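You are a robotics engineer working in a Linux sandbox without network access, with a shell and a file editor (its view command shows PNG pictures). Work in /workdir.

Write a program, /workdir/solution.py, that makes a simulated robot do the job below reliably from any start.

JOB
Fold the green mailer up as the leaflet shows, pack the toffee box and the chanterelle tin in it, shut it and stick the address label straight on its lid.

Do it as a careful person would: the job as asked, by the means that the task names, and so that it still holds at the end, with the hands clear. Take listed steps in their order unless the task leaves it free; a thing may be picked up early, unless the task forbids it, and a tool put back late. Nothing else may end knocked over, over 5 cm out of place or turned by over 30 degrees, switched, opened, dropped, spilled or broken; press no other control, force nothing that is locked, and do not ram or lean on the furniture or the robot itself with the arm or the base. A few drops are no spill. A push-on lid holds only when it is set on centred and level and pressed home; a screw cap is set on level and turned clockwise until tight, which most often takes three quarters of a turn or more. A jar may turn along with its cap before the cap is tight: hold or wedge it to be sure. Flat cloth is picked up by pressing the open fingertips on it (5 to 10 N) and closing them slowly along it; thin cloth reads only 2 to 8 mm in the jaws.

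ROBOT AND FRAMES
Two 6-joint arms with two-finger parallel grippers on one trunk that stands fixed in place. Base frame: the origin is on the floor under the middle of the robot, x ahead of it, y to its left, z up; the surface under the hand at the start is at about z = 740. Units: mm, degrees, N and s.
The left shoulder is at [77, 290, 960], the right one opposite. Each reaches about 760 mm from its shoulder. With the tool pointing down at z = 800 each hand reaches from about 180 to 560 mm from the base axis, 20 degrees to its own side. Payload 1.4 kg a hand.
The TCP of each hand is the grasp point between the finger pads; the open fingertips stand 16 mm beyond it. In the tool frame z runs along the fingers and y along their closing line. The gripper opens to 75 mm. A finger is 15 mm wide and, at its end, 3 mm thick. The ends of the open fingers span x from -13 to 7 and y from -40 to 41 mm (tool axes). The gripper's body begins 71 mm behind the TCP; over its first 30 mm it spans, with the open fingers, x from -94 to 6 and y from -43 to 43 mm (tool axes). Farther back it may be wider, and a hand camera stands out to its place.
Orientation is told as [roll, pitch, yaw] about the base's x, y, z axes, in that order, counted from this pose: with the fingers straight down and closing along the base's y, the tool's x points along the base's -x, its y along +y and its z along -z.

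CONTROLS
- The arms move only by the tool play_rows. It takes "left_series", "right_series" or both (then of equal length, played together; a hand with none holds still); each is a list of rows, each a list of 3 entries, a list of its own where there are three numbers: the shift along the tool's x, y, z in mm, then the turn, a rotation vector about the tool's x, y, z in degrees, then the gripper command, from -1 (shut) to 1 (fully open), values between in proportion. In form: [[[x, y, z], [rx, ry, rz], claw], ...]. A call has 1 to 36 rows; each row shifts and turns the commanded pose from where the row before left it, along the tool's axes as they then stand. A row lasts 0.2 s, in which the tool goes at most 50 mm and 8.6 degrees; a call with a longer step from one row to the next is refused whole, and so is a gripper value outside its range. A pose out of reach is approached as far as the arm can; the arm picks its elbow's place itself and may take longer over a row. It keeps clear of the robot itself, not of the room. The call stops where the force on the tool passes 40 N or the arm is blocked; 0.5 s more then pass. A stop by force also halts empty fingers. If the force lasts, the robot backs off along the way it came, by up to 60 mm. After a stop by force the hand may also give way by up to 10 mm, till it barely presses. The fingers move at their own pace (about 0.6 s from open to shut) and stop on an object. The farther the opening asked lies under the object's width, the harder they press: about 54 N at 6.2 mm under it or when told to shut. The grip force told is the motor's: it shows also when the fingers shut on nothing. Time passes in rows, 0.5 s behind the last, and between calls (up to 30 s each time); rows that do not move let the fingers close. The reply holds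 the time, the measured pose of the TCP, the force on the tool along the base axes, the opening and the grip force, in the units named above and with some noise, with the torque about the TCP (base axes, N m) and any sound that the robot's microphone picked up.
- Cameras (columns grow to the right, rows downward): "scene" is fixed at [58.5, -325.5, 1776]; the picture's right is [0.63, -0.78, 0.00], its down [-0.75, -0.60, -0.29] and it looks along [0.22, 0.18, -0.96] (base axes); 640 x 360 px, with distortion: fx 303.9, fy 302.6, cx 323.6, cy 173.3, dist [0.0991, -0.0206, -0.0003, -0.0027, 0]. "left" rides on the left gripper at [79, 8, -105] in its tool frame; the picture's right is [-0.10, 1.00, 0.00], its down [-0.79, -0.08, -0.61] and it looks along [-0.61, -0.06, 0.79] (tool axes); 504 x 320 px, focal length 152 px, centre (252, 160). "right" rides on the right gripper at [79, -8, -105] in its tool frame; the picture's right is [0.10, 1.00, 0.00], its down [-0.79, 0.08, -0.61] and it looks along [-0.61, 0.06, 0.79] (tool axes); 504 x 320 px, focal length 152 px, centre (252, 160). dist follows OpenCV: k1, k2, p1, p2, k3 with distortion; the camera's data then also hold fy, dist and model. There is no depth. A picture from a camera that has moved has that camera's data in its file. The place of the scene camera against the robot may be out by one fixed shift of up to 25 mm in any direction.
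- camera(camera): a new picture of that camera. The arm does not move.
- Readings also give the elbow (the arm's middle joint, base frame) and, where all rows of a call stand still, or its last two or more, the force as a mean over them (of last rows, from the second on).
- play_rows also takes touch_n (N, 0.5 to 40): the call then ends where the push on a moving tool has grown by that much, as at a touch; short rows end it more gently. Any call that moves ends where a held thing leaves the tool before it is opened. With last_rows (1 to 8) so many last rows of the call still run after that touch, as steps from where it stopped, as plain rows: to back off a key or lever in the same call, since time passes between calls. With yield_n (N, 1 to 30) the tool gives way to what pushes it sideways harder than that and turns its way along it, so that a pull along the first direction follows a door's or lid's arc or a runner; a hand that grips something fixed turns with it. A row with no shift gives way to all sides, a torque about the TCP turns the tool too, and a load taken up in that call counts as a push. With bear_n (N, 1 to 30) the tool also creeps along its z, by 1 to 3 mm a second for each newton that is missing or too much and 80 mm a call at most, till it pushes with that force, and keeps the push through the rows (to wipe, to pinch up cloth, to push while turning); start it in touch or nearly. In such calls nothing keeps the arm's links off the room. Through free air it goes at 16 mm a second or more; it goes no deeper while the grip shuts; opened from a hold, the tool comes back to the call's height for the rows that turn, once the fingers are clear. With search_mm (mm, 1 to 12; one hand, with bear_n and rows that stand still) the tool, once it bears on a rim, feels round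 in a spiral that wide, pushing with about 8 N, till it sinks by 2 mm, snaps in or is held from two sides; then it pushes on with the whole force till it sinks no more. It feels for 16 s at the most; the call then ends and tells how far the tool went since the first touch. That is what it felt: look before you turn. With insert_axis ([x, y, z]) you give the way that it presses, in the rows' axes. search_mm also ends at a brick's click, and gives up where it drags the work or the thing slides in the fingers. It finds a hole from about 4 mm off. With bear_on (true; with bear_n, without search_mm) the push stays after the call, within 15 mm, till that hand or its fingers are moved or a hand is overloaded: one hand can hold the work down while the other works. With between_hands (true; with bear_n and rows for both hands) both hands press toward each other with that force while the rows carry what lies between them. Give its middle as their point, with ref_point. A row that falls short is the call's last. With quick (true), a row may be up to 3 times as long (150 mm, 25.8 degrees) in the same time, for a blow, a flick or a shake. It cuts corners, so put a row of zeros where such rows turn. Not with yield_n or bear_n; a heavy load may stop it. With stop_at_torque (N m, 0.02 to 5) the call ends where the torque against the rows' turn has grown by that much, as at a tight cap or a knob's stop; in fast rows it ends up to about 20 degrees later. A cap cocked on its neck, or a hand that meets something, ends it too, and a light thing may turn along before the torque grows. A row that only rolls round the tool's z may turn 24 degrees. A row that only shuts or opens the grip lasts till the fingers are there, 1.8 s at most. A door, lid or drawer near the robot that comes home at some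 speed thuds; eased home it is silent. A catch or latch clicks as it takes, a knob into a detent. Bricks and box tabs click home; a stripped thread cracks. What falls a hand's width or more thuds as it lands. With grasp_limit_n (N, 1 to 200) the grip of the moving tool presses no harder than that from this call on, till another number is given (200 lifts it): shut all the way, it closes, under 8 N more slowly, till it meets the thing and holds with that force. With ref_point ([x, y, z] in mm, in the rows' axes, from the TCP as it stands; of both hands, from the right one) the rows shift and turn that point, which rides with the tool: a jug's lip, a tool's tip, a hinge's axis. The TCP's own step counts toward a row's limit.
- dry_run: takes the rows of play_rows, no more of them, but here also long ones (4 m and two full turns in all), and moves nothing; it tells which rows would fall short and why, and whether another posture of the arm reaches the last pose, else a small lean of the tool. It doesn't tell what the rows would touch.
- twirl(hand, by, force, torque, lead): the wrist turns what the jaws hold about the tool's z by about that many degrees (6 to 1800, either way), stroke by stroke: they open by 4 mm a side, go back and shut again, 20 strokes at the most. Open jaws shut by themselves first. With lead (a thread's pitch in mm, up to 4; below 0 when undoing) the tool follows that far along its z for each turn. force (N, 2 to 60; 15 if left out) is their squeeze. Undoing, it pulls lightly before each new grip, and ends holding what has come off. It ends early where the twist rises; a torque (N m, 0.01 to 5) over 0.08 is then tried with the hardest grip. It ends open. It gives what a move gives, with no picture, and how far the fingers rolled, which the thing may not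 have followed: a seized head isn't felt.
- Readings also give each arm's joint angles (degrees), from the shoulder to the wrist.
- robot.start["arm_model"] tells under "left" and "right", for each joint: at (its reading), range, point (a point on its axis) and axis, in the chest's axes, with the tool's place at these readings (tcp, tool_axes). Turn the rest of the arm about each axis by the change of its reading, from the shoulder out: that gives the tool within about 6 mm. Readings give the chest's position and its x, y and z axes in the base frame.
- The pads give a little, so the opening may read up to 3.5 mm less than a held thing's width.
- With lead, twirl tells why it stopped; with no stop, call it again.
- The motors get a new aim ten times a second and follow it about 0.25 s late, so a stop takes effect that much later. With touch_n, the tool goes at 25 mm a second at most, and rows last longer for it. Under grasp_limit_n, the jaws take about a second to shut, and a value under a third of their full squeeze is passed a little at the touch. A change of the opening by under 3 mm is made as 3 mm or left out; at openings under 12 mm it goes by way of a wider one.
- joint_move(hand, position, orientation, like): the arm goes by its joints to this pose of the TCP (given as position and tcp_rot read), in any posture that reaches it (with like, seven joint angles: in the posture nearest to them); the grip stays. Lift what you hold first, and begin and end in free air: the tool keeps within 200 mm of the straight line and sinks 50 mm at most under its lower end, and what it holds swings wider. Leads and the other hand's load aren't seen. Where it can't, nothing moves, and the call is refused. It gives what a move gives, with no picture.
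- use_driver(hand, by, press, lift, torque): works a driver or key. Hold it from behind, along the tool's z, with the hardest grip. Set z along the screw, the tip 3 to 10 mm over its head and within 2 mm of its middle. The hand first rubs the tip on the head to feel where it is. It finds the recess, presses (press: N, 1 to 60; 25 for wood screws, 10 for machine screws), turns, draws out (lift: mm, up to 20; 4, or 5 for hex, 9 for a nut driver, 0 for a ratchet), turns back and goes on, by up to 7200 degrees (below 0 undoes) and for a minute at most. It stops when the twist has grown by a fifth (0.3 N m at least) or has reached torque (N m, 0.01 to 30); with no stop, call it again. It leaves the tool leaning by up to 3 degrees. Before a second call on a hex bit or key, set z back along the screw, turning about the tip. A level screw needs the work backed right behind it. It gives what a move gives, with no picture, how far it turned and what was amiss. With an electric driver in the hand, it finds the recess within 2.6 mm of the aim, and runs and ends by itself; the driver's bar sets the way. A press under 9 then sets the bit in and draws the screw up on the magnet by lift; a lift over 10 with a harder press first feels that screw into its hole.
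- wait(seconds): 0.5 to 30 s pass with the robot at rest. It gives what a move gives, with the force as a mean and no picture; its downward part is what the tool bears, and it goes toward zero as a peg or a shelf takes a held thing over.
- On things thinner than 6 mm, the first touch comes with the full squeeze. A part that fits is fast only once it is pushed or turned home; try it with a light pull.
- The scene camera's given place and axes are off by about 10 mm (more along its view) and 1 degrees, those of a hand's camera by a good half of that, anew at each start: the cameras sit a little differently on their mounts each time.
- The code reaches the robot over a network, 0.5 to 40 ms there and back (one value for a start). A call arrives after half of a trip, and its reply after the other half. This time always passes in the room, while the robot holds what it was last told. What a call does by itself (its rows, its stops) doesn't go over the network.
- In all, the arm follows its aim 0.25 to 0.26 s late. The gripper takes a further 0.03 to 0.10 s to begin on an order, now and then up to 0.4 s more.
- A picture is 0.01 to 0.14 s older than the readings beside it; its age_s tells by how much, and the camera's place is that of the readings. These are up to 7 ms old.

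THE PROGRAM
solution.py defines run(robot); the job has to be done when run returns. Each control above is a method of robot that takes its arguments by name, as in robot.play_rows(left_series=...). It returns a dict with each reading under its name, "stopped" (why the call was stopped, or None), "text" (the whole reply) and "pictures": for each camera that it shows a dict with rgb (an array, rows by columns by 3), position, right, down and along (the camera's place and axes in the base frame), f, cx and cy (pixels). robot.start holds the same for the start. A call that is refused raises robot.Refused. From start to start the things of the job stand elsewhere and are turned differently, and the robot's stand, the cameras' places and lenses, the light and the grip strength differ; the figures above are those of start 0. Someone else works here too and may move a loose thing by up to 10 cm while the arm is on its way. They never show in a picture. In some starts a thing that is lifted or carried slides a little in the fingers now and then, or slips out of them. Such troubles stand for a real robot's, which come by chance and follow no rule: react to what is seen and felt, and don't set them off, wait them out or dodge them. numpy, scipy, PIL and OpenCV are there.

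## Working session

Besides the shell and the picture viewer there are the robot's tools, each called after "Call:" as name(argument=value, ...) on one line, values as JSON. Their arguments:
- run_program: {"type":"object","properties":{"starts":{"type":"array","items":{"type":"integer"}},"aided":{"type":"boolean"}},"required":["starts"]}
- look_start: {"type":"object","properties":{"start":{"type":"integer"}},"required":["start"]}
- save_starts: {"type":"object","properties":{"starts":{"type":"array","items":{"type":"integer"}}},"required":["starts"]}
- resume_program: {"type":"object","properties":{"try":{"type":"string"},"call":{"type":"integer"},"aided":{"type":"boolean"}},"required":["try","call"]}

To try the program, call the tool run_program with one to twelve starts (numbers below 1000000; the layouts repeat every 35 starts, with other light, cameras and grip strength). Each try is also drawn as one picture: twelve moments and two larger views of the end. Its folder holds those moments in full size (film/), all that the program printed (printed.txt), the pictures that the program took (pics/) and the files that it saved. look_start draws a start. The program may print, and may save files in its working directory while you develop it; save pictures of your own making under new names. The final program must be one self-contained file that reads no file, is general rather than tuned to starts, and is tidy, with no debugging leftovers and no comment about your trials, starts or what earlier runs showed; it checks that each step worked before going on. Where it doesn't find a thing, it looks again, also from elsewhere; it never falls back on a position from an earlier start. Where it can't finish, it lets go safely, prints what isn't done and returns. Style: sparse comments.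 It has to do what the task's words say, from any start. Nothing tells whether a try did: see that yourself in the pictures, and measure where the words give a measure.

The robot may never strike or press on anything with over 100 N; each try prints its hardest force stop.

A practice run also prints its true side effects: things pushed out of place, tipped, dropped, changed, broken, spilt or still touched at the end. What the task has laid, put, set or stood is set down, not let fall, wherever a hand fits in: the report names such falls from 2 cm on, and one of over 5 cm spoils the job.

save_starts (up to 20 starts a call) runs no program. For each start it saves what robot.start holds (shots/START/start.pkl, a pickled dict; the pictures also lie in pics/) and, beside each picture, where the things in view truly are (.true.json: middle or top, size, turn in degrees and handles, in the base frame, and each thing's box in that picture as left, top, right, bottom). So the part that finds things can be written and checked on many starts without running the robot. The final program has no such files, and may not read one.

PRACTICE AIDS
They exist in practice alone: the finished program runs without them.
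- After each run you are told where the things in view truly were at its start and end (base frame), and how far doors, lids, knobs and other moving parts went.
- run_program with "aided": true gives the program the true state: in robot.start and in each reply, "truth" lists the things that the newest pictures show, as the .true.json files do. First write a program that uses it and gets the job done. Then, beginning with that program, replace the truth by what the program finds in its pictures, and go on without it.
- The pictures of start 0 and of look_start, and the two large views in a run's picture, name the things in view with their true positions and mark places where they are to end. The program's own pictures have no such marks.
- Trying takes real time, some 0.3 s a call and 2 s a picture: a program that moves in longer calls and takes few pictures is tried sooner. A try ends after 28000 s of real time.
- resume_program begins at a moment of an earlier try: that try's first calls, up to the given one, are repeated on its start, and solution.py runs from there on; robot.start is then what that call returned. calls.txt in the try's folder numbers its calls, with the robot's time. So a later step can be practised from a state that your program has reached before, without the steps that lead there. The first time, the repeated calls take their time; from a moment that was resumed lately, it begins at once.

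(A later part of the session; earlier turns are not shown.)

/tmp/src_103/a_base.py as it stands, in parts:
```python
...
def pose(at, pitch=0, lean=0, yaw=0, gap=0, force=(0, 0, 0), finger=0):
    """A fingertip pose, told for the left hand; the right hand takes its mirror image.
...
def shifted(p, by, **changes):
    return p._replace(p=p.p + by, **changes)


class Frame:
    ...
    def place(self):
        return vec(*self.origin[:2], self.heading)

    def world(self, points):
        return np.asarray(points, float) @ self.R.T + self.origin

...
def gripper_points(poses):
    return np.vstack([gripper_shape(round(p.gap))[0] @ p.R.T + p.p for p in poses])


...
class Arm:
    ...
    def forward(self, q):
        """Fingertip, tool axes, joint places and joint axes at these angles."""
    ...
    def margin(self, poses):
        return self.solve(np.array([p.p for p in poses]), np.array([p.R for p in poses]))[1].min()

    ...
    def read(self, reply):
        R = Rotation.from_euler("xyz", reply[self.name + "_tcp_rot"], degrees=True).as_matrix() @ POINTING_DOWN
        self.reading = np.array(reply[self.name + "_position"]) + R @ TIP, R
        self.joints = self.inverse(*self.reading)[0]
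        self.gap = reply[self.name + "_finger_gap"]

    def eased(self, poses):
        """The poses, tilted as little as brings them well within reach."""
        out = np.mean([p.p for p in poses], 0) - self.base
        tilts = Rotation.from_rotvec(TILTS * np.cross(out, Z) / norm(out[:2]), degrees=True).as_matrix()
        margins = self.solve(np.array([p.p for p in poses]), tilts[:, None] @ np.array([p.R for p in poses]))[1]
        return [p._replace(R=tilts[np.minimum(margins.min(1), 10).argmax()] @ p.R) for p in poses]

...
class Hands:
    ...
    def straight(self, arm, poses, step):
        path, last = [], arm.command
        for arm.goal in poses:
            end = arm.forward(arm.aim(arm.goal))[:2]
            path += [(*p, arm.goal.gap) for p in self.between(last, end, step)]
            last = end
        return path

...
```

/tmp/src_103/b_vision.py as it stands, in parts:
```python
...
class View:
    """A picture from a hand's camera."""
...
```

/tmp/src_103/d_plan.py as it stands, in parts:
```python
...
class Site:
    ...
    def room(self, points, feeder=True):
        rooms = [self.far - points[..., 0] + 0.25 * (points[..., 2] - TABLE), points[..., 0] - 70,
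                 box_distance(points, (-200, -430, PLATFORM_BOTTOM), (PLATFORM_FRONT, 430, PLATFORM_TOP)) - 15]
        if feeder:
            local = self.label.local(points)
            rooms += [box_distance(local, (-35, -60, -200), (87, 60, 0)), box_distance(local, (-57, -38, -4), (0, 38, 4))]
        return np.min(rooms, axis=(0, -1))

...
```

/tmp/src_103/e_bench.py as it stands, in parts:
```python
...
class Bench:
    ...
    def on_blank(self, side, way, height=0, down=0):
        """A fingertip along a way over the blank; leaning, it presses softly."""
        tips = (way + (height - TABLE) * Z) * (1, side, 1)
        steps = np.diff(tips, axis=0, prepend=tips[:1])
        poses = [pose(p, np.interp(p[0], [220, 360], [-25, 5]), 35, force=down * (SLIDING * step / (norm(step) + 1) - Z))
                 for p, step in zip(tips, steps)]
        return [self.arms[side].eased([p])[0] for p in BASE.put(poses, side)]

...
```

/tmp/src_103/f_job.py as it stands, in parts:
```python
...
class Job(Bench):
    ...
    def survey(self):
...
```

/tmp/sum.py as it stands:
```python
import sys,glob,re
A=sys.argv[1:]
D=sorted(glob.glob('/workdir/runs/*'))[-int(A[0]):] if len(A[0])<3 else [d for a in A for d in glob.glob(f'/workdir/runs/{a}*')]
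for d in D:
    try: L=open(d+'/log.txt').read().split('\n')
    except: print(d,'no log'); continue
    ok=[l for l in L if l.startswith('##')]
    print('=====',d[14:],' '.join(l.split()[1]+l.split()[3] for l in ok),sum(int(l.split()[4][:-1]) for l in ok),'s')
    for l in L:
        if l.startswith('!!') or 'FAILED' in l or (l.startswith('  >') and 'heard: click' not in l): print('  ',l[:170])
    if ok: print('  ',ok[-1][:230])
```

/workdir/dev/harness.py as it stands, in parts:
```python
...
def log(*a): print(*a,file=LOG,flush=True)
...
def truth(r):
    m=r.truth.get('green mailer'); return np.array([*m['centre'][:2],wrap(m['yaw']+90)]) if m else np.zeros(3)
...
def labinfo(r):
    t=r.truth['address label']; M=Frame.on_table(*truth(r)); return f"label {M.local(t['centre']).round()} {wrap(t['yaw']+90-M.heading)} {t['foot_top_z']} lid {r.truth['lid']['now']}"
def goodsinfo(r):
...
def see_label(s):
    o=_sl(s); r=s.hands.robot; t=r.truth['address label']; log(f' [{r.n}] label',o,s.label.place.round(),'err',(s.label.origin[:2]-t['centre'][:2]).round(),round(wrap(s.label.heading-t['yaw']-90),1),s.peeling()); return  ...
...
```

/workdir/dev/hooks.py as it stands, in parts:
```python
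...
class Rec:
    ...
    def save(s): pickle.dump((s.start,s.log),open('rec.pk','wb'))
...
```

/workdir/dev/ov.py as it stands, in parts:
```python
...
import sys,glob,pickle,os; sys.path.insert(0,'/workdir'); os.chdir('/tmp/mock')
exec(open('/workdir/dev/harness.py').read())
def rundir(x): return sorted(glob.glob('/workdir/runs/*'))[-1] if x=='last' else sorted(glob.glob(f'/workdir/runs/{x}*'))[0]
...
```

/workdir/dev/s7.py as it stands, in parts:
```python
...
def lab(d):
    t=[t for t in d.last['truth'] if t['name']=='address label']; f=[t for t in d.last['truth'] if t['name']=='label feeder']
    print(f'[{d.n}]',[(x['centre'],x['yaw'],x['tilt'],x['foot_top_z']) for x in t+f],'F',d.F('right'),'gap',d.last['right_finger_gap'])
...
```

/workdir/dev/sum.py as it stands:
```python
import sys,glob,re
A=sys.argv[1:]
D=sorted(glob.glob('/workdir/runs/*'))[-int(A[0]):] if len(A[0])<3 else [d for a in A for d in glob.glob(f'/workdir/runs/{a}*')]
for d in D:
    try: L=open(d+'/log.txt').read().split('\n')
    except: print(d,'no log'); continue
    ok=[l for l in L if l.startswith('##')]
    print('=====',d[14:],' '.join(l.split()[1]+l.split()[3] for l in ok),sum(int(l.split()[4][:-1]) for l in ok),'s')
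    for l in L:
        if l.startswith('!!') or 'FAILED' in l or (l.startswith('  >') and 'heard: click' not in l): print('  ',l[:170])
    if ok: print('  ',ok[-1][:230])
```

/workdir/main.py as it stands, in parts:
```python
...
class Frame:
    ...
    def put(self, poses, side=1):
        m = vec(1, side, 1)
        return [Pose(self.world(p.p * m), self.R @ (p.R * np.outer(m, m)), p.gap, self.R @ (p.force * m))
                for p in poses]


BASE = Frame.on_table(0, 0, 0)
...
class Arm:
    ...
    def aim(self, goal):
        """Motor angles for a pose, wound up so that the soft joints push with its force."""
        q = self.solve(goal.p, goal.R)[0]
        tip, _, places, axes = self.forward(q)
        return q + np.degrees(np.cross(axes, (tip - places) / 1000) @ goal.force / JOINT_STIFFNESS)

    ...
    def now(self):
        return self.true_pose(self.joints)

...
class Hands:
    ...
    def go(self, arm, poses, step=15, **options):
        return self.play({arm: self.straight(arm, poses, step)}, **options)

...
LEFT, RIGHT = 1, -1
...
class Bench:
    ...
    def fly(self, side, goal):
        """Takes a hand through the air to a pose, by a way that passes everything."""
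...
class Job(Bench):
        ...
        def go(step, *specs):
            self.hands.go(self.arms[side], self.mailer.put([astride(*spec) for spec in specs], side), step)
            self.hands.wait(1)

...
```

```bash
cd /workdir; python3 /tmp/sum.py 12 | grep -v "held thing left" | cut -c1-200
```

```text
===== 103_start105 0@27 1@43 2@96 3@138 4@158 5@179 6@204 7@232 8@250 9@265 10@318 11@345 12@382 1863 s
     > 352 ['stopped in row 20 (right hand): the force on the tool passed its limit at 45 N (the readings are from after the stop); the commanded pose is now the measured on
    [352] r FAILED off [ -8.4   1.2 -10.4] F [0. 0. 0.] felt [2. 1. 4.] gap 59.6
   !! [352] Setback: the right hand was stopped.
     > 367 ['stopped in row 20 (right hand): the force on the tool passed its limit at 54 N (the readings are from after the stop); the commanded pose is now the measured on
    [367] r FAILED off [ -8.2   4.4 -10.5] F [0. 0. 0.] felt [2. 0. 6.] gap 59.6
   !! [367] Setback: the right hand was stopped.
     > 382 ['stopped in row 20 (right hand): the force on the tool passed its limit at 56 N (the readings are from after the stop); the commanded pose is now the measured on
    [382] r FAILED off [ -8.2   4.1 -10.6] F [0. 0. 0.] felt [1. 0. 5.] gap 59.6
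   !! [382] Setback: the right hand was stopped.
   ## 12 FAIL @382 102s [391. -78.   4.] fr89 ba91 li92 tu88 lfe90 lbe90 lw103 lo90 lr89 li90 rfe90 rbe90 rw98 ro90 rr91 ri89 label [-146. -332.   76.] -27.0 [815.0, 816.0] lid 91.5 
===== 103_start106 0@27 1@43 2@72 3@107 4@127 5@148 6@173 7@198 8@216 9@232 10@286 11@314 12@351 1786 s
     > 321 ["right hand out of reach, approached as far as the arm can: row 8 (row 8: the arm would meet the robot's body; short by 5.0 mm and 0.0 degrees)"]
    [321] r FAILED off [-9.6  0.3 35.5] F [0. 0. 0.] felt [-0. -0.  1.] gap 59.8
   !! [321] Setback: the right hand was stopped.
     > 336 ["right hand out of reach, approached as far as the arm can: row 8 (row 8: the arm would meet the robot's body; short by 5.0 mm and 0.0 degrees)"]
    [336] r FAILED off [-7.   2.2 35.3] F [0. 0. 0.] felt [-0. -0.  0.] gap 59.8
   !! [336] Setback: the right hand was stopped.
     > 351 ["right hand out of reach, approached as far as the arm can: row 8 (row 8: the arm would meet the robot's body; short by 5.0 mm and 0.0 degrees)"]
    [351] r FAILED off [-5.7  3.1 34.1] F [0. 0. 0.] felt [-1. -0.  1.] gap 59.8
   !! [351] Setback: the right hand was stopped.
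   ## 12 FAIL @351 85s [399. -31.   2.] fr89 ba91 li92 tu88 lfe90 lbe90 lw103 lo90 lr90 li90 rfe90 rbe90 rw99 ro90 rr90 ri89 label [-170. -326.   75.] -19.0 [814.0, 816.0] lid 91.5 
===== 103_start107 0@27 1@43 2@81 3@116 4@136 5@157 6@182 7@207 8@225 9@240 10@293 11@319 12@342 13@353 1895 s
   ## 13 ok @353 60s [398. -94.  14.] fr89 ba91 li92 tu88 lfe90 lbe90 lw103 lo90 lr90 li90 rfe90 rbe90 rw99 ro90 rr90 ri90 label [  1. -16.  62.] -1.0 [799.0, 805.0] lid 91.5 
===== 103_start112 0@27 1@35 2@72 3@107 4@127 5@148 6@173 7@198 8@215 9@243 10@302 11@327 12@342 13@357 1886 s
   ## 13 ok @357 68s [401. -35.   2.] fr89 ba91 li91 tu88 lfe90 lbe90 lw103 lo90 lr90 li89 rfe90 rbe90 rw99 ro90 rr91 ri88 label [-11. -19.  62.] -1.0 [800.0, 804.0] lid 91.4 
===== 103_start113 0@27 1@35 2@82 3@117 4@137 5@162 6@187 7@214 8@232 9@247 10@298 11@325 12@340 13@355 1865 s
   ## 13 ok @355 58s [395. -11.   1.] fr89 ba91 li91 tu88 lfe90 lbe90 lw103 lo90 lr91 li88 rfe90 rbe90 rw99 ro90 rr90 ri89 label [  4. -16.  62.] 0.0 [799.0, 805.0] lid 91.3 
===== 103_start115 0@27 1@35 2@81 3@116 4@136 5@157 6@183 7@209 8@227 9@250 10@302 11@330 12@353 13@364 1926 s
   ## 13 ok @364 54s [392. -75.  13.] fr89 ba91 li91 tu88 lfe90 lbe90 lw103 lo90 lr89 li90 rfe90 rbe90 rw99 ro90 rr91 ri88 label [ -6. -16.  63.] -1.0 [801.0, 804.0] lid 91.4 
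===== 103_start116 0@27 1@51 2@113 3@155 4@175 5@196 6@223 7@248 8@265 9@292 10@344 11@404 12@427 13@438 2192 s
   !! [370] Setback: the lid did not stay shut.
   ## 13 ok @438 56s [344. -61.   0.] fr90 ba91 li92 tu88 lfe90 lbe90 lw103 lo90 lr88 li91 rfe90 rbe90 rw99 ro90 rr90 ri90 label [  0. -13.  63.] 0.0 [801.0, 805.0] lid 91.5 
===== 103_start118 0@27 1@43 2@80 3@115 4@135 5@160 6@185 7@211 8@228 9@244 10@296 11@323 12@346 13@357 1919 s
   ## 13 ok @357 54s [395. -72.  14.] fr90 ba91 li92 tu88 lfe90 lbe90 lw103 lo90 lr90 li90 rfe90 rbe90 rw99 ro90 rr91 ri89 label [  2. -18.  62.] 0.0 [799.0, 805.0] lid 91.5 
===== 103_start121 0@27 1@34 2@80 3@115 4@135 5@156 6@181 7@206 8@235 9@262 10@323 11@350 12@365 13@380 1992 s
   ## 13 ok @380 76s [400. -38.   3.] fr90 ba91 li92 tu88 lfe90 lbe90 lw103 lo90 lr90 li89 rfe90 rbe90 rw99 ro90 rr90 ri89 label [  0. -13.  63.] -1.0 [801.0, 805.0] lid 91.5 
===== 103_start124 0@27 1@36 2@73 3@108 4@203 5@228 6@253 7@279 8@297 9@324 10@375 11@401 12@424 13@435 2296 s
   !! [142] Setback: the right front ear did not stay in.
   !! [176] Setback: the right front ear did not stay in.
   ## 13 ok @435 65s [393. -74.  15.] fr89 ba91 li92 tu88 lfe90 lbe90 lw103 lo90 lr89 li90 rfe90 rbe90 rw99 ro90 rr89 ri91 label [  6. -18.  62.] -1.0 [800.0, 805.0] lid 91.5 
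===== 103_start125 0@27 1@43 2@81 3@116 4@136 5@161 6@186 7@212 8@229 9@244 10@298 11@324 12@339 13@350 1848 s
   ## 13 ok @350 50s [392. -20.   3.] fr89 ba91 li92 tu88 lfe90 lbe90 lw103 lo90 lr89 li90 rfe90 rbe90 rw99 ro90 rr90 ri90 label [  5. -17.  62.] -1.0 [799.0, 805.0] lid 91.5 
===== 103_start126 0@27 1@43 2@104 3@174 4@194 5@215 6@240 7@267 8@285 9@318 10@376 11@401 12@438 2031 s
     > 135 ['stopped in row 1 (right hand): the force on the tool passed its limit at 40 N (the readings are from after the stop); the commanded pose is now the measured one
    [135] l FAILED off [-5.3 17.8 -9.1] F [  0.  -7. -13.] felt [1. 3. 5.] gap 0.0
   !! [135] Setback: the left hand was stopped.
   !! [292] Setback: the chanterelle tin slipped out.
     > 408 ["right hand out of reach, approached as far as the arm can: row 8 (row 8: the arm would meet the robot's body; short by 4.0 mm and 0.0 degrees)"]
    [408] r FAILED off [-6.6  2.3 35.4] F [0. 0. 0.] felt [-1.  0.  1.] gap 60.0
   !! [408] Setback: the right hand was stopped.
     > 423 ["right hand out of reach, approached as far as the arm can: row 7 (row 7: the arm would meet the robot's body; short by 3.0 mm and 0.0 degrees)"]
    [423] r FAILED off [-8.5  1.6 34.9] F [0. 0. 0.] felt [-0.  0.  2.] gap 60.0
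   !! [423] Setback: the right hand was stopped.
     > 438 ["right hand out of reach, approached as far as the arm can: row 8 (row 8: the arm would meet the robot's body; short by 5.0 mm and 0.0 degrees)"]
    [438] r FAILED off [-7.6  0.5 35.6] F [0. 0. 0.] felt [ 0. -1.  2.] gap 60.0
   !! [438] Setback: the right hand was stopped.
   ## 12 FAIL @438 103s [409. -22.   4.] fr89 ba91 li92 tu88 lfe90 lbe90 lw103 lo90 lr90 li89 rfe90 rbe90 rw99 ro90 rr92 ri88 label [-189. -199.   75.] -10.0 [814.0, 816.0] lid 91.5 
```

```bash
cd /workdir; for s in 105 106 126 116; do grep -E "label (True|False)" runs/103_start$s/log.txt | head -2; done; python3 - <<'E'
import cv2,glob,numpy as np
rows=[]
for s in(105,106,126):
    d=f'runs/103_start{s}'
    a=cv2.imread(d+'/pics/000_scene.png')[20:340,:504]
    fs=sorted(glob.glob(d+'/pics/*_right.png'))
    rows.append(np.vstack([a,cv2.imread(fs[-1])]))
cv2.imwrite('/tmp/v.png',np.hstack(rows))
E
```

```text
 [351] label True [ 262. -421.  -24.] err [-6. -3.] -0.6 (0, 90)
 [366] label True [ 262. -421.  -23.] err [-6. -3.] -0.4 (0, 90)
 [320] label True [ 238. -364.  -15.] err [-2. -1.] 1.7 (0, 90)
 [335] label True [ 238. -364.  -15.] err [-2. -1.] 1.7 (0, 90)
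 [407] label True [ 217. -235.   -6.] err [-17.  -1.] 0.3 (0, 90)
 [422] label True [ 216. -235.   -6.] err [-18.  -1.] 0.2 (0, 90)
 [418] label True [ 301. -445.  -16.] err [ 2. -2.] 0.7 (15, 90)
```

View /tmp/v.png

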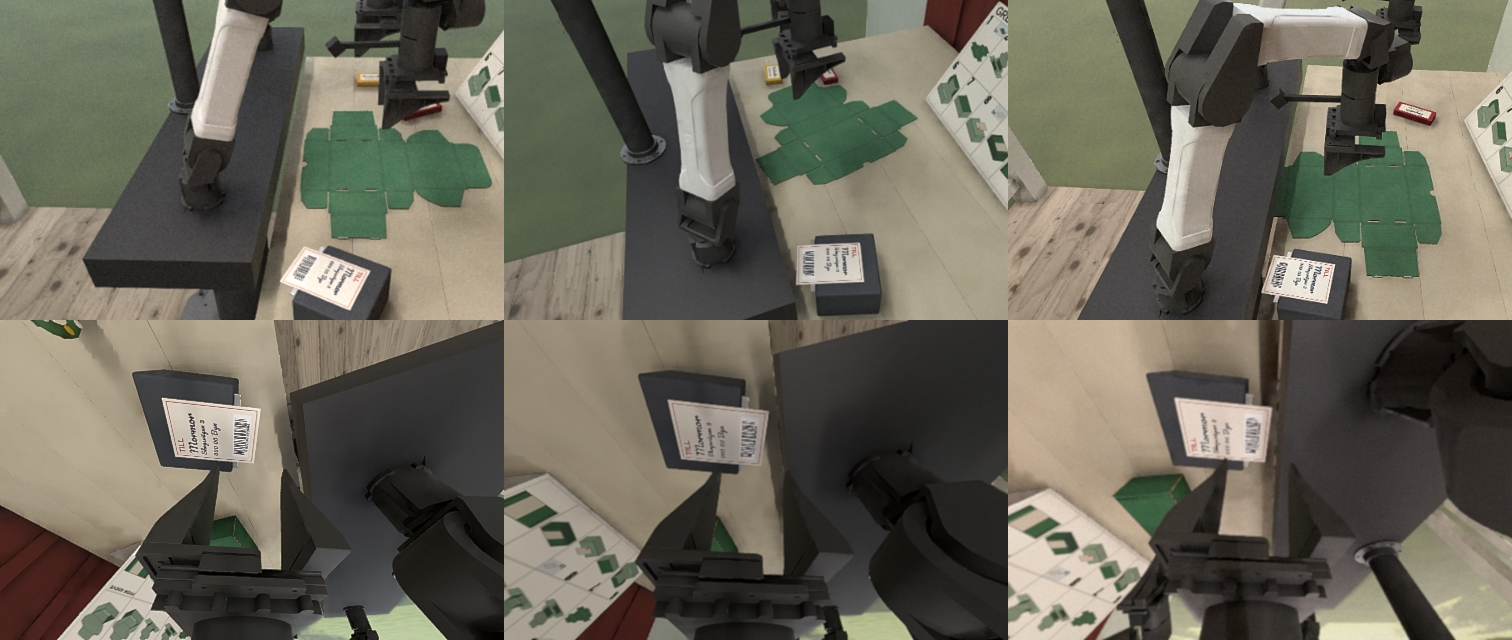

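```bash
cd /workdir; cat > solution.py <<'E'
exec(open('/workdir/dev/harness.py').read())
def run(robot):
    r=Rec(robot); job=Job(r); RR[0]=r
    job.survey(); arm=job.arms[RIGHT]; H=job.hands
    def tr():
        View(H,arm); t=r.truth.get('label feeder'); l=r.truth['address label']; log('   feeder',t and (t['centre'],t['yaw'],t.get('size')),'label',l['centre'],l['yaw'],l['foot_top_z'],'seen',job.label.place.round())
    job.fly(RIGHT,arm.eased(job.label.put([pose((40,0,80),0,0,90,60)],RIGHT))[0]); job.see_label(); tr()
    for down in (10,18,28):
        way=job.label.world((72,0,-75))+np.linspace(0,30,5)[:,None]*X
        def tips(part,h,d=0): return job.on_blank(RIGHT,way[part],75+h,d)
        first,whole,last=slice(1),slice(None),slice(-1,None)
        job.fly(RIGHT,tips(first,60)[0])
        H.go(arm,tips(first,12)+tips(first,0)+tips(first,0,down),8)
        for p in tips(whole,0,down): H.go(arm,[p],8)
        H.go(arm,tips(last,0,4)+tips(last,0)+tips(last,8)+tips(last,70),10)
        job.fly(RIGHT,arm.eased(job.label.put([pose((40,0,80),0,0,90,60)],RIGHT))[0]); job.see_label(); tr()
    r.save()
E
```

```text
(no output)
```

Call:
run_program(starts=[126], aided=true)

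```text
start 126: the program ran to its end; ended at 112 s after 63 calls; force stops 0; side effects: none; picture: runs/104_start126/film.png
truly, at the start (base frame, mm): green mailer middle [396.0, 48.0, 741.0], turned 93.0 degrees; toffee box middle [487.0, 345.0, 749.0], turned 156.0 degrees; green mailer inside top [392.0, 48.0, 743.0], turned 93.0 degrees; chanterelle tin middle [318.0, 368.0, 749.0], turned 52.0 degrees; address label middle [234.0, -234.0, 815.0], turned -96.0 degrees; green mailer left lid wing middle [228.0, -66.0, 741.0], turned to 0.0 degrees (shut 90.0, open 0.0); green mailer left back ear middle [316.0, -71.0, 741.0], turned to 0.0 degrees (shut 90.0, open 0.0); green mailer right inner wall middle [385.0, 239.0, 741.0], turned to 0.0 degrees (shut 90.0, open 0.0); green mailer back wall middle [308.0, 43.0, 741.0], turned to -0.0 degrees (shut 90.0, open 0.0); green mailer lid middle [223.0, 39.0, 741.0], turned to -0.0 degrees (shut 90.0, open 0.0); green mailer left outer wall middle [402.0, -76.0, 741.0], turned to -0.0 degrees (shut 90.0, open 0.0); label feeder middle [260.0, -237.0, 777.0], turned -96.0 degrees; green mailer right wall top middle [387.0, 206.0, 741.0], turned to 0.0 degrees (shut 90.0, open 0.0); green mailer left wall top middle [404.0, -110.0, 741.0], turned to 0.0 degrees (shut 90.0, open 0.0); green mailer left inner wall middle [406.0, -143.0, 741.0], turned to 0.0 degrees (shut 90.0, open 0.0); green mailer tuck flap middle [142.0, 34.0, 741.0], turned to -0.0 degrees (shut 90.0, open 0.0)
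truly, at the end (base frame, mm): green mailer middle [396.0, 48.0, 741.0], turned 93.0 degrees; toffee box middle [487.0, 345.0, 749.0], turned 156.0 degrees; green mailer inside top [392.0, 48.0, 743.0], turned 93.0 degrees; chanterelle tin middle [318.0, 368.0, 749.0], turned 52.0 degrees; address label middle [234.0, -234.0, 815.0], turned -96.0 degrees; label feeder middle [260.0, -237.0, 777.0], turned -96.0 degrees; green mailer right back ear middle [304.0, 158.0, 741.0], turned to 0.0 degrees (shut 90.0, open 0.0); green mailer right outer wall middle [389.0, 172.0, 741.0], turned to -0.0 degrees (shut 90.0, open 0.0); green mailer right wall top middle [387.0, 206.0, 741.0], turned to 0.0 degrees (shut 90.0, open 0.0); green mailer right inner wall middle [385.0, 239.0, 741.0], turned to 0.0 degrees (shut 90.0, open 0.0); green mailer right lid wing middle [217.0, 143.0, 741.0], turned to 0.0 degrees (shut 90.0, open 0.0); green mailer back wall middle [308.0, 43.0, 741.0], turned to -0.0 degrees (shut 90.0, open 0.0); green mailer right front ear middle [475.0, 167.0, 741.0], turned to -0.0 degrees (shut 90.0, open 0.0); green mailer left inner wall middle [406.0, -143.0, 741.0], turned to 0.0 degrees (shut 90.0, open 0.0); green mailer left back ear middle [316.0, -71.0, 741.0], turned to 0.0 degrees (shut 90.0, open 0.0); green mailer lid middle [223.0, 39.0, 741.0], turned to -0.0 degrees (shut 90.0, open 0.0)
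truly, parts that move: green mailer left lid wing turns from 90 (shut) to 0 (open) degrees: 0 at the start, 0 to 0 on the way, 0 at the end; green mailer left back ear turns from 90 (shut) to 0 (open) degrees: 0 at the start, 0 to 0 on the way, 0 at the end; green mailer right inner wall turns from 90 (shut) to 0 (open) degrees: 0 at the start, 0 to 0 on the way, 0 at the end; green mailer back wall turns from 90 (shut) to 0 (open) degrees: -0 at the start, -0 to -0 on the way, -0 at the end; green mailer lid turns from 90 (shut) to 0 (open) degrees: -0 at the start, -0 to -0 on the way, -0 at the end; green mailer left outer wall turns from 90 (shut) to 0 (open) degrees: -0 at the start, -0 to -0 on the way, -0 at the end; green mailer right wall top turns from 90 (shut) to 0 (open) degrees: 0 at the start, 0 to 0 on the way, 0 at the end; green mailer left wall top turns from 90 (shut) to 0 (open) degrees: 0 at the start, 0 to 0 on the way, 0 at the end
```

```bash
cd /workdir; cut -c1-170 runs/104_start126/log.txt
```

```text
 [29] label True [ 218. -236.   -6.] err [-16.  -2.] -0.4 (0, 90)
   feeder ([260.0, -237.0, 777.0], -96.0, [120.0, 118.0, 75.0]) label [234.0, -234.0, 815.0] -96.0 [814.0, 816.0] seen [ 218. -236.   -6.]
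 [32] r  off [ 1.7 -2.  -2.6] F [  0.   0. -10.] felt [-1. -0.  9.] gap 0.0
 [33] r  off [ 1.9 -1.9 -2.4] F [  0.   0. -10.] felt [-2. -0. 10.] gap 0.0
 [34] r  off [ 1.1 -2.9 -2.8] F [  4.   0. -10.] felt [-4. -0.  9.] gap 0.0
 [35] r  off [-0.1 -2.4 -3.4] F [  4.   0. -10.] felt [-5.  1.  8.] gap 0.0
 [36] r  off [ 19.3 -11.  -13.5] F [  4.   0. -10.] felt [-2.  1. -0.] gap 0.0
 [37] r  off [ 20.3 -12.7 -14.5] F [  4.   0. -10.] felt [ 3. -0. -1.] gap 0.0
 [40] label True [ 217. -235.   -6.] err [-17.  -1.] -0.1 (0, 90)
   feeder ([260.0, -237.0, 777.0], -96.0, [120.0, 118.0, 75.0]) label [234.0, -234.0, 815.0] -96.0 [814.0, 816.0] seen [ 217. -235.   -6.]
 [43] r  off [ 2.9 -2.5 -3.1] F [  0.   0. -18.] felt [-3.  1. 16.] gap 0.0
 [44] r  off [ 2.9 -2.5 -3. ] F [  0.   0. -18.] felt [-2.  0. 14.] gap 0.0
 [45] r  off [ 6.5 -4.9 -3.9] F [  6.   0. -18.] felt [-2.  0. 15.] gap 0.0
 [46] r  off [ 2.3 -5.2 -4.4] F [  6.   0. -18.] felt [-8.  1. 13.] gap 0.0
 [47] r  off [ 35.7 -21.  -21.7] F [  6.   0. -18.] felt [-4.  1.  1.] gap 0.0
 [48] r  off [ 38.1 -23.5 -23.6] F [  6.   0. -18.] felt [-2. -0.  0.] gap 0.0
 [51] label True [ 218. -235.   -6.] err [-16.  -1.] -0.1 (0, 90)
   feeder ([260.0, -237.0, 777.0], -96.0, [120.0, 118.0, 75.0]) label [234.0, -234.0, 815.0] -96.0 [814.0, 816.0] seen [ 218. -235.   -6.]
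 [54] r  off [ 1.9 -3.2 -4.4] F [  0.   0. -28.] felt [-1.  1. 25.] gap 0.0
 [55] r  off [ 2.  -3.6 -4.4] F [  0.   0. -28.] felt [-1.  1. 24.] gap 0.0
 [56] r  off [ 7.  -5.4 -5.5] F [ 10.   0. -28.] felt [-10.   2.  23.] gap 0.0
 [57] r  off [ 3.3 -6.2 -5.5] F [ 10.   0. -28.] felt [-8.  0. 23.] gap 0.0
 [58] r  off [ 57.5 -34.5 -30.9] F [ 10.   0. -28.] felt [-4.  1.  2.] gap 0.0
 [59] r  off [ 62.1 -39.  -31.7] F [ 10.   0. -28.] felt [-2. -0.  0.] gap 0.0
 [62] label True [ 218. -235.   -6.] err [-16.  -1.] -0.1 (0, 90)
   feeder ([260.0, -237.0, 777.0], -96.0, [120.0, 118.0, 75.0]) label [234.0, -234.0, 815.0] -96.0 [814.0, 816.0] seen [ 218. -235.   -6.]
```

```bash
cd /workdir; cat > solution.py <<'E'
exec(open('/workdir/dev/harness.py').read())
def run(robot):
    r=Rec(robot); job=Job(r); RR[0]=r
    job.survey(); arm=job.arms[RIGHT]; H=job.hands
    def tr():
        t=r.truth.get('label feeder'); l=r.truth['address label']; log('   feeder',t and (t['centre'],t['yaw']),'label',l['centre'],l['yaw'],l['foot_top_z'],'seen',job.label.place.round())
    def above(): job.fly(RIGHT,arm.eased(job.label.put([pose((40,0,80),0,0,90,60)],RIGHT))[0]); job.see_label(); tr()
    above()
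    log('calibrated - reading',(arm.now.p-arm.reading[0]).round(1))
    def allowed(p):
        g=arm.goal; path=H.straight(arm,[p],1000); arm.goal=g
        rows=H.rows(arm,path[-1:]); t=robot.dry_run(right_series=rows)['text']
        return 'body' not in t
    for name,mk in [('tip',lambda x:pose((x,235,75),-35,0,90,0))]+[(f'p{p} z{z} g{g}',lambda x,p=p,z=z,g=g:pose((x,235,75+z),p,0,90,g,finger=-1)) for p,z,g in((0,-6,75),(10,-7,75),(15,-10,75),(20,-12,65),(25,-18,60))]:
        lo,hi=120,240
        for _ in range(6):
            m=(lo+hi)/2
            if allowed(BASE.put([mk(m)],RIGHT)[0]): hi=m
            else: lo=m
        p=BASE.put([mk(hi)],RIGHT); log(name,hi,'motor x',arm.forward(arm.aim(p[0]))[0][0].round(),'room',job.site.room(gripper_points(p),feeder=False).round())
    for side in (1,-1):
        def at(x,z,push=0): return pose((-34+x,53,z),-8,0,90,0,(push,0,0))
        P=job.label.put([at(-14,70),at(-14,-14),at(-6,-14),at(-6,-14,8),at(0,-14,12),at(8,-14,16),at(16,-14,18),at(16,-14,0),at(4,-14),at(4,70)],side)
        P=[p._replace(R=job.label.put([at(0,0)],RIGHT)[0].R) for p in P] if arm.margin(P)<5 else P
        log('margin',arm.margin(P))
        job.fly(RIGHT,P[0])
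        for p in P[1:]:
            if not H.go(arm,[p],8): break
        H.go(arm,[shifted(arm.now._replace(gap=0),70*Z)])
        above()
    r.save()
E
```

```text
(no output)
```

Call:
run_program(starts=[126], aided=true)

```text
start 126: the program ran to its end; ended at 95 s after 91 calls; force stops 0; side effects: none; picture: runs/105_start126/film.png
truly, at the start (base frame, mm): green mailer middle [396.0, 48.0, 741.0], turned 93.0 degrees; toffee box middle [487.0, 345.0, 749.0], turned 156.0 degrees; green mailer inside top [392.0, 48.0, 743.0], turned 93.0 degrees; chanterelle tin middle [318.0, 368.0, 749.0], turned 52.0 degrees; address label middle [234.0, -234.0, 815.0], turned -96.0 degrees; green mailer left lid wing middle [228.0, -66.0, 741.0], turned to 0.0 degrees (shut 90.0, open 0.0); green mailer left back ear middle [316.0, -71.0, 741.0], turned to 0.0 degrees (shut 90.0, open 0.0); green mailer right inner wall middle [385.0, 239.0, 741.0], turned to 0.0 degrees (shut 90.0, open 0.0); green mailer back wall middle [308.0, 43.0, 741.0], turned to -0.0 degrees (shut 90.0, open 0.0); green mailer lid middle [223.0, 39.0, 741.0], turned to -0.0 degrees (shut 90.0, open 0.0); green mailer left outer wall middle [402.0, -76.0, 741.0], turned to -0.0 degrees (shut 90.0, open 0.0); label feeder middle [260.0, -237.0, 777.0], turned -96.0 degrees; green mailer right wall top middle [387.0, 206.0, 741.0], turned to 0.0 degrees (shut 90.0, open 0.0); green mailer left wall top middle [404.0, -110.0, 741.0], turned to 0.0 degrees (shut 90.0, open 0.0); green mailer left inner wall middle [406.0, -143.0, 741.0], turned to 0.0 degrees (shut 90.0, open 0.0); green mailer tuck flap middle [142.0, 34.0, 741.0], turned to -0.0 degrees (shut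 90.0, open 0.0)
truly, at the end (base frame, mm): green mailer middle [396.0, 48.0, 741.0], turned 93.0 degrees; toffee box middle [487.0, 345.0, 749.0], turned 156.0 degrees; green mailer inside top [392.0, 48.0, 743.0], turned 93.0 degrees; chanterelle tin middle [318.0, 368.0, 749.0], turned 52.0 degrees; address label middle [297.0, -240.0, 815.0], turned -99.0 degrees; label feeder middle [323.0, -245.0, 777.0], turned -99.0 degrees; green mailer right back ear middle [304.0, 158.0, 741.0], turned to 0.0 degrees (shut 90.0, open 0.0); green mailer right outer wall middle [389.0, 172.0, 741.0], turned to -0.0 degrees (shut 90.0, open 0.0); green mailer right wall top middle [387.0, 206.0, 741.0], turned to 0.0 degrees (shut 90.0, open 0.0); green mailer right inner wall middle [385.0, 239.0, 741.0], turned to 0.0 degrees (shut 90.0, open 0.0); green mailer right lid wing middle [217.0, 143.0, 741.0], turned to 0.0 degrees (shut 90.0, open 0.0); green mailer back wall middle [308.0, 43.0, 741.0], turned to -0.0 degrees (shut 90.0, open 0.0); green mailer right front ear middle [475.0, 167.0, 741.0], turned to -0.0 degrees (shut 90.0, open 0.0); green mailer left inner wall middle [406.0, -143.0, 741.0], turned to 0.0 degrees (shut 90.0, open 0.0); green mailer lid middle [223.0, 39.0, 741.0], turned to -0.0 degrees (shut 90.0, open 0.0); green mailer left wall top middle [404.0, -110.0, 741.0], turned to 0.0 degrees (shut 90.0, open 0.0)
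truly, parts that move: green mailer left lid wing turns from 90 (shut) to 0 (open) degrees: 0 at the start, 0 to 0 on the way, 0 at the end; green mailer left back ear turns from 90 (shut) to 0 (open) degrees: 0 at the start, 0 to 0 on the way, 0 at the end; green mailer right inner wall turns from 90 (shut) to 0 (open) degrees: 0 at the start, 0 to 0 on the way, 0 at the end; green mailer back wall turns from 90 (shut) to 0 (open) degrees: -0 at the start, -0 to -0 on the way, -0 at the end; green mailer lid turns from 90 (shut) to 0 (open) degrees: -0 at the start, -0 to -0 on the way, -0 at the end; green mailer left outer wall turns from 90 (shut) to 0 (open) degrees: -0 at the start, -0 to -0 on the way, -0 at the end; green mailer right wall top turns from 90 (shut) to 0 (open) degrees: 0 at the start, 0 to 0 on the way, 0 at the end; green mailer left wall top turns from 90 (shut) to 0 (open) degrees: 0 at the start, 0 to 0 on the way, 0 at the end
```

```bash
cd /workdir; cut -c1-170 runs/105_start126/log.txt
```

```text
 [29] label True [ 217. -236.   -6.] err [-17.  -2.] -0.4 (0, 90)
   feeder ([260.0, -237.0, 777.0], -96.0) label [234.0, -234.0, 815.0] -96.0 [814.0, 816.0] seen [ 217. -236.   -6.]
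calibrated - reading [-16.   -6.6  -4.9]
tip 178.125 motor x 193.0 room -1.0
p0 z-6 g75 157.5 motor x 210.0 room -28.0
p10 z-7 g75 166.875 motor x 217.0 room -26.0
p15 z-10 g75 174.375 motor x 223.0 room -21.0
p20 z-12 g65 187.5 motor x 230.0 room -18.0
p25 z-18 g60 204.375 motor x 243.0 room -20.0
margin 25.276166898820605
 [33] r  off [2.8 0.6 0.5] F [ 8. -1.  0.] felt [-7.  2. -1.] gap 0.0
 [34] r  off [5.2 4.6 0.5] F [12. -1.  0.] felt [-13.   2.   3.] gap 0.0
 [35] r  off [12.1  9.2  0.3] F [16. -2.  0.] felt [-17.   4.   7.] gap 0.0
 [36] r  off [28.2 14.7  0.2] F [18. -2.  0.] felt [-10.   4.   7.] gap 0.0
 [42] label False [ 247. -229.  -21.] err [-17.  -2.] 0.8 (0, 90)
   feeder ([288.0, -237.0, 777.0], -112.0) label [264.0, -227.0, 815.0] -112.0 [815.0, 816.0] seen [ 247. -229.  -21.]
margin 22.268724172306264
 [46] r  off [ 2.1 -1.9  1.1] F [ 7. -3.  0.] felt [-8.  0.  3.] gap 0.0
 [47] r  off [ 1.  -4.3  2.4] F [11. -4.  0.] felt [-8.  3.  1.] gap 0.0
 [48] r  off [ 13.7 -12.6   2.6] F [15. -6.  0.] felt [-15.   1.   4.] gap 0.0
 [49] r  off [ 25.4 -16.2   3.1] F [17. -7.  0.] felt [-12.  -2.  -0.] gap 0.0
 [55] label False [ 279. -242.   -9.] err [-18.  -2.] 0.2 (0, 90)
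   feeder ([323.0, -245.0, 777.0], -99.0) label [297.0, -240.0, 815.0] -99.0 [815.0, 816.0] seen [ 279. -242.   -9.]
```

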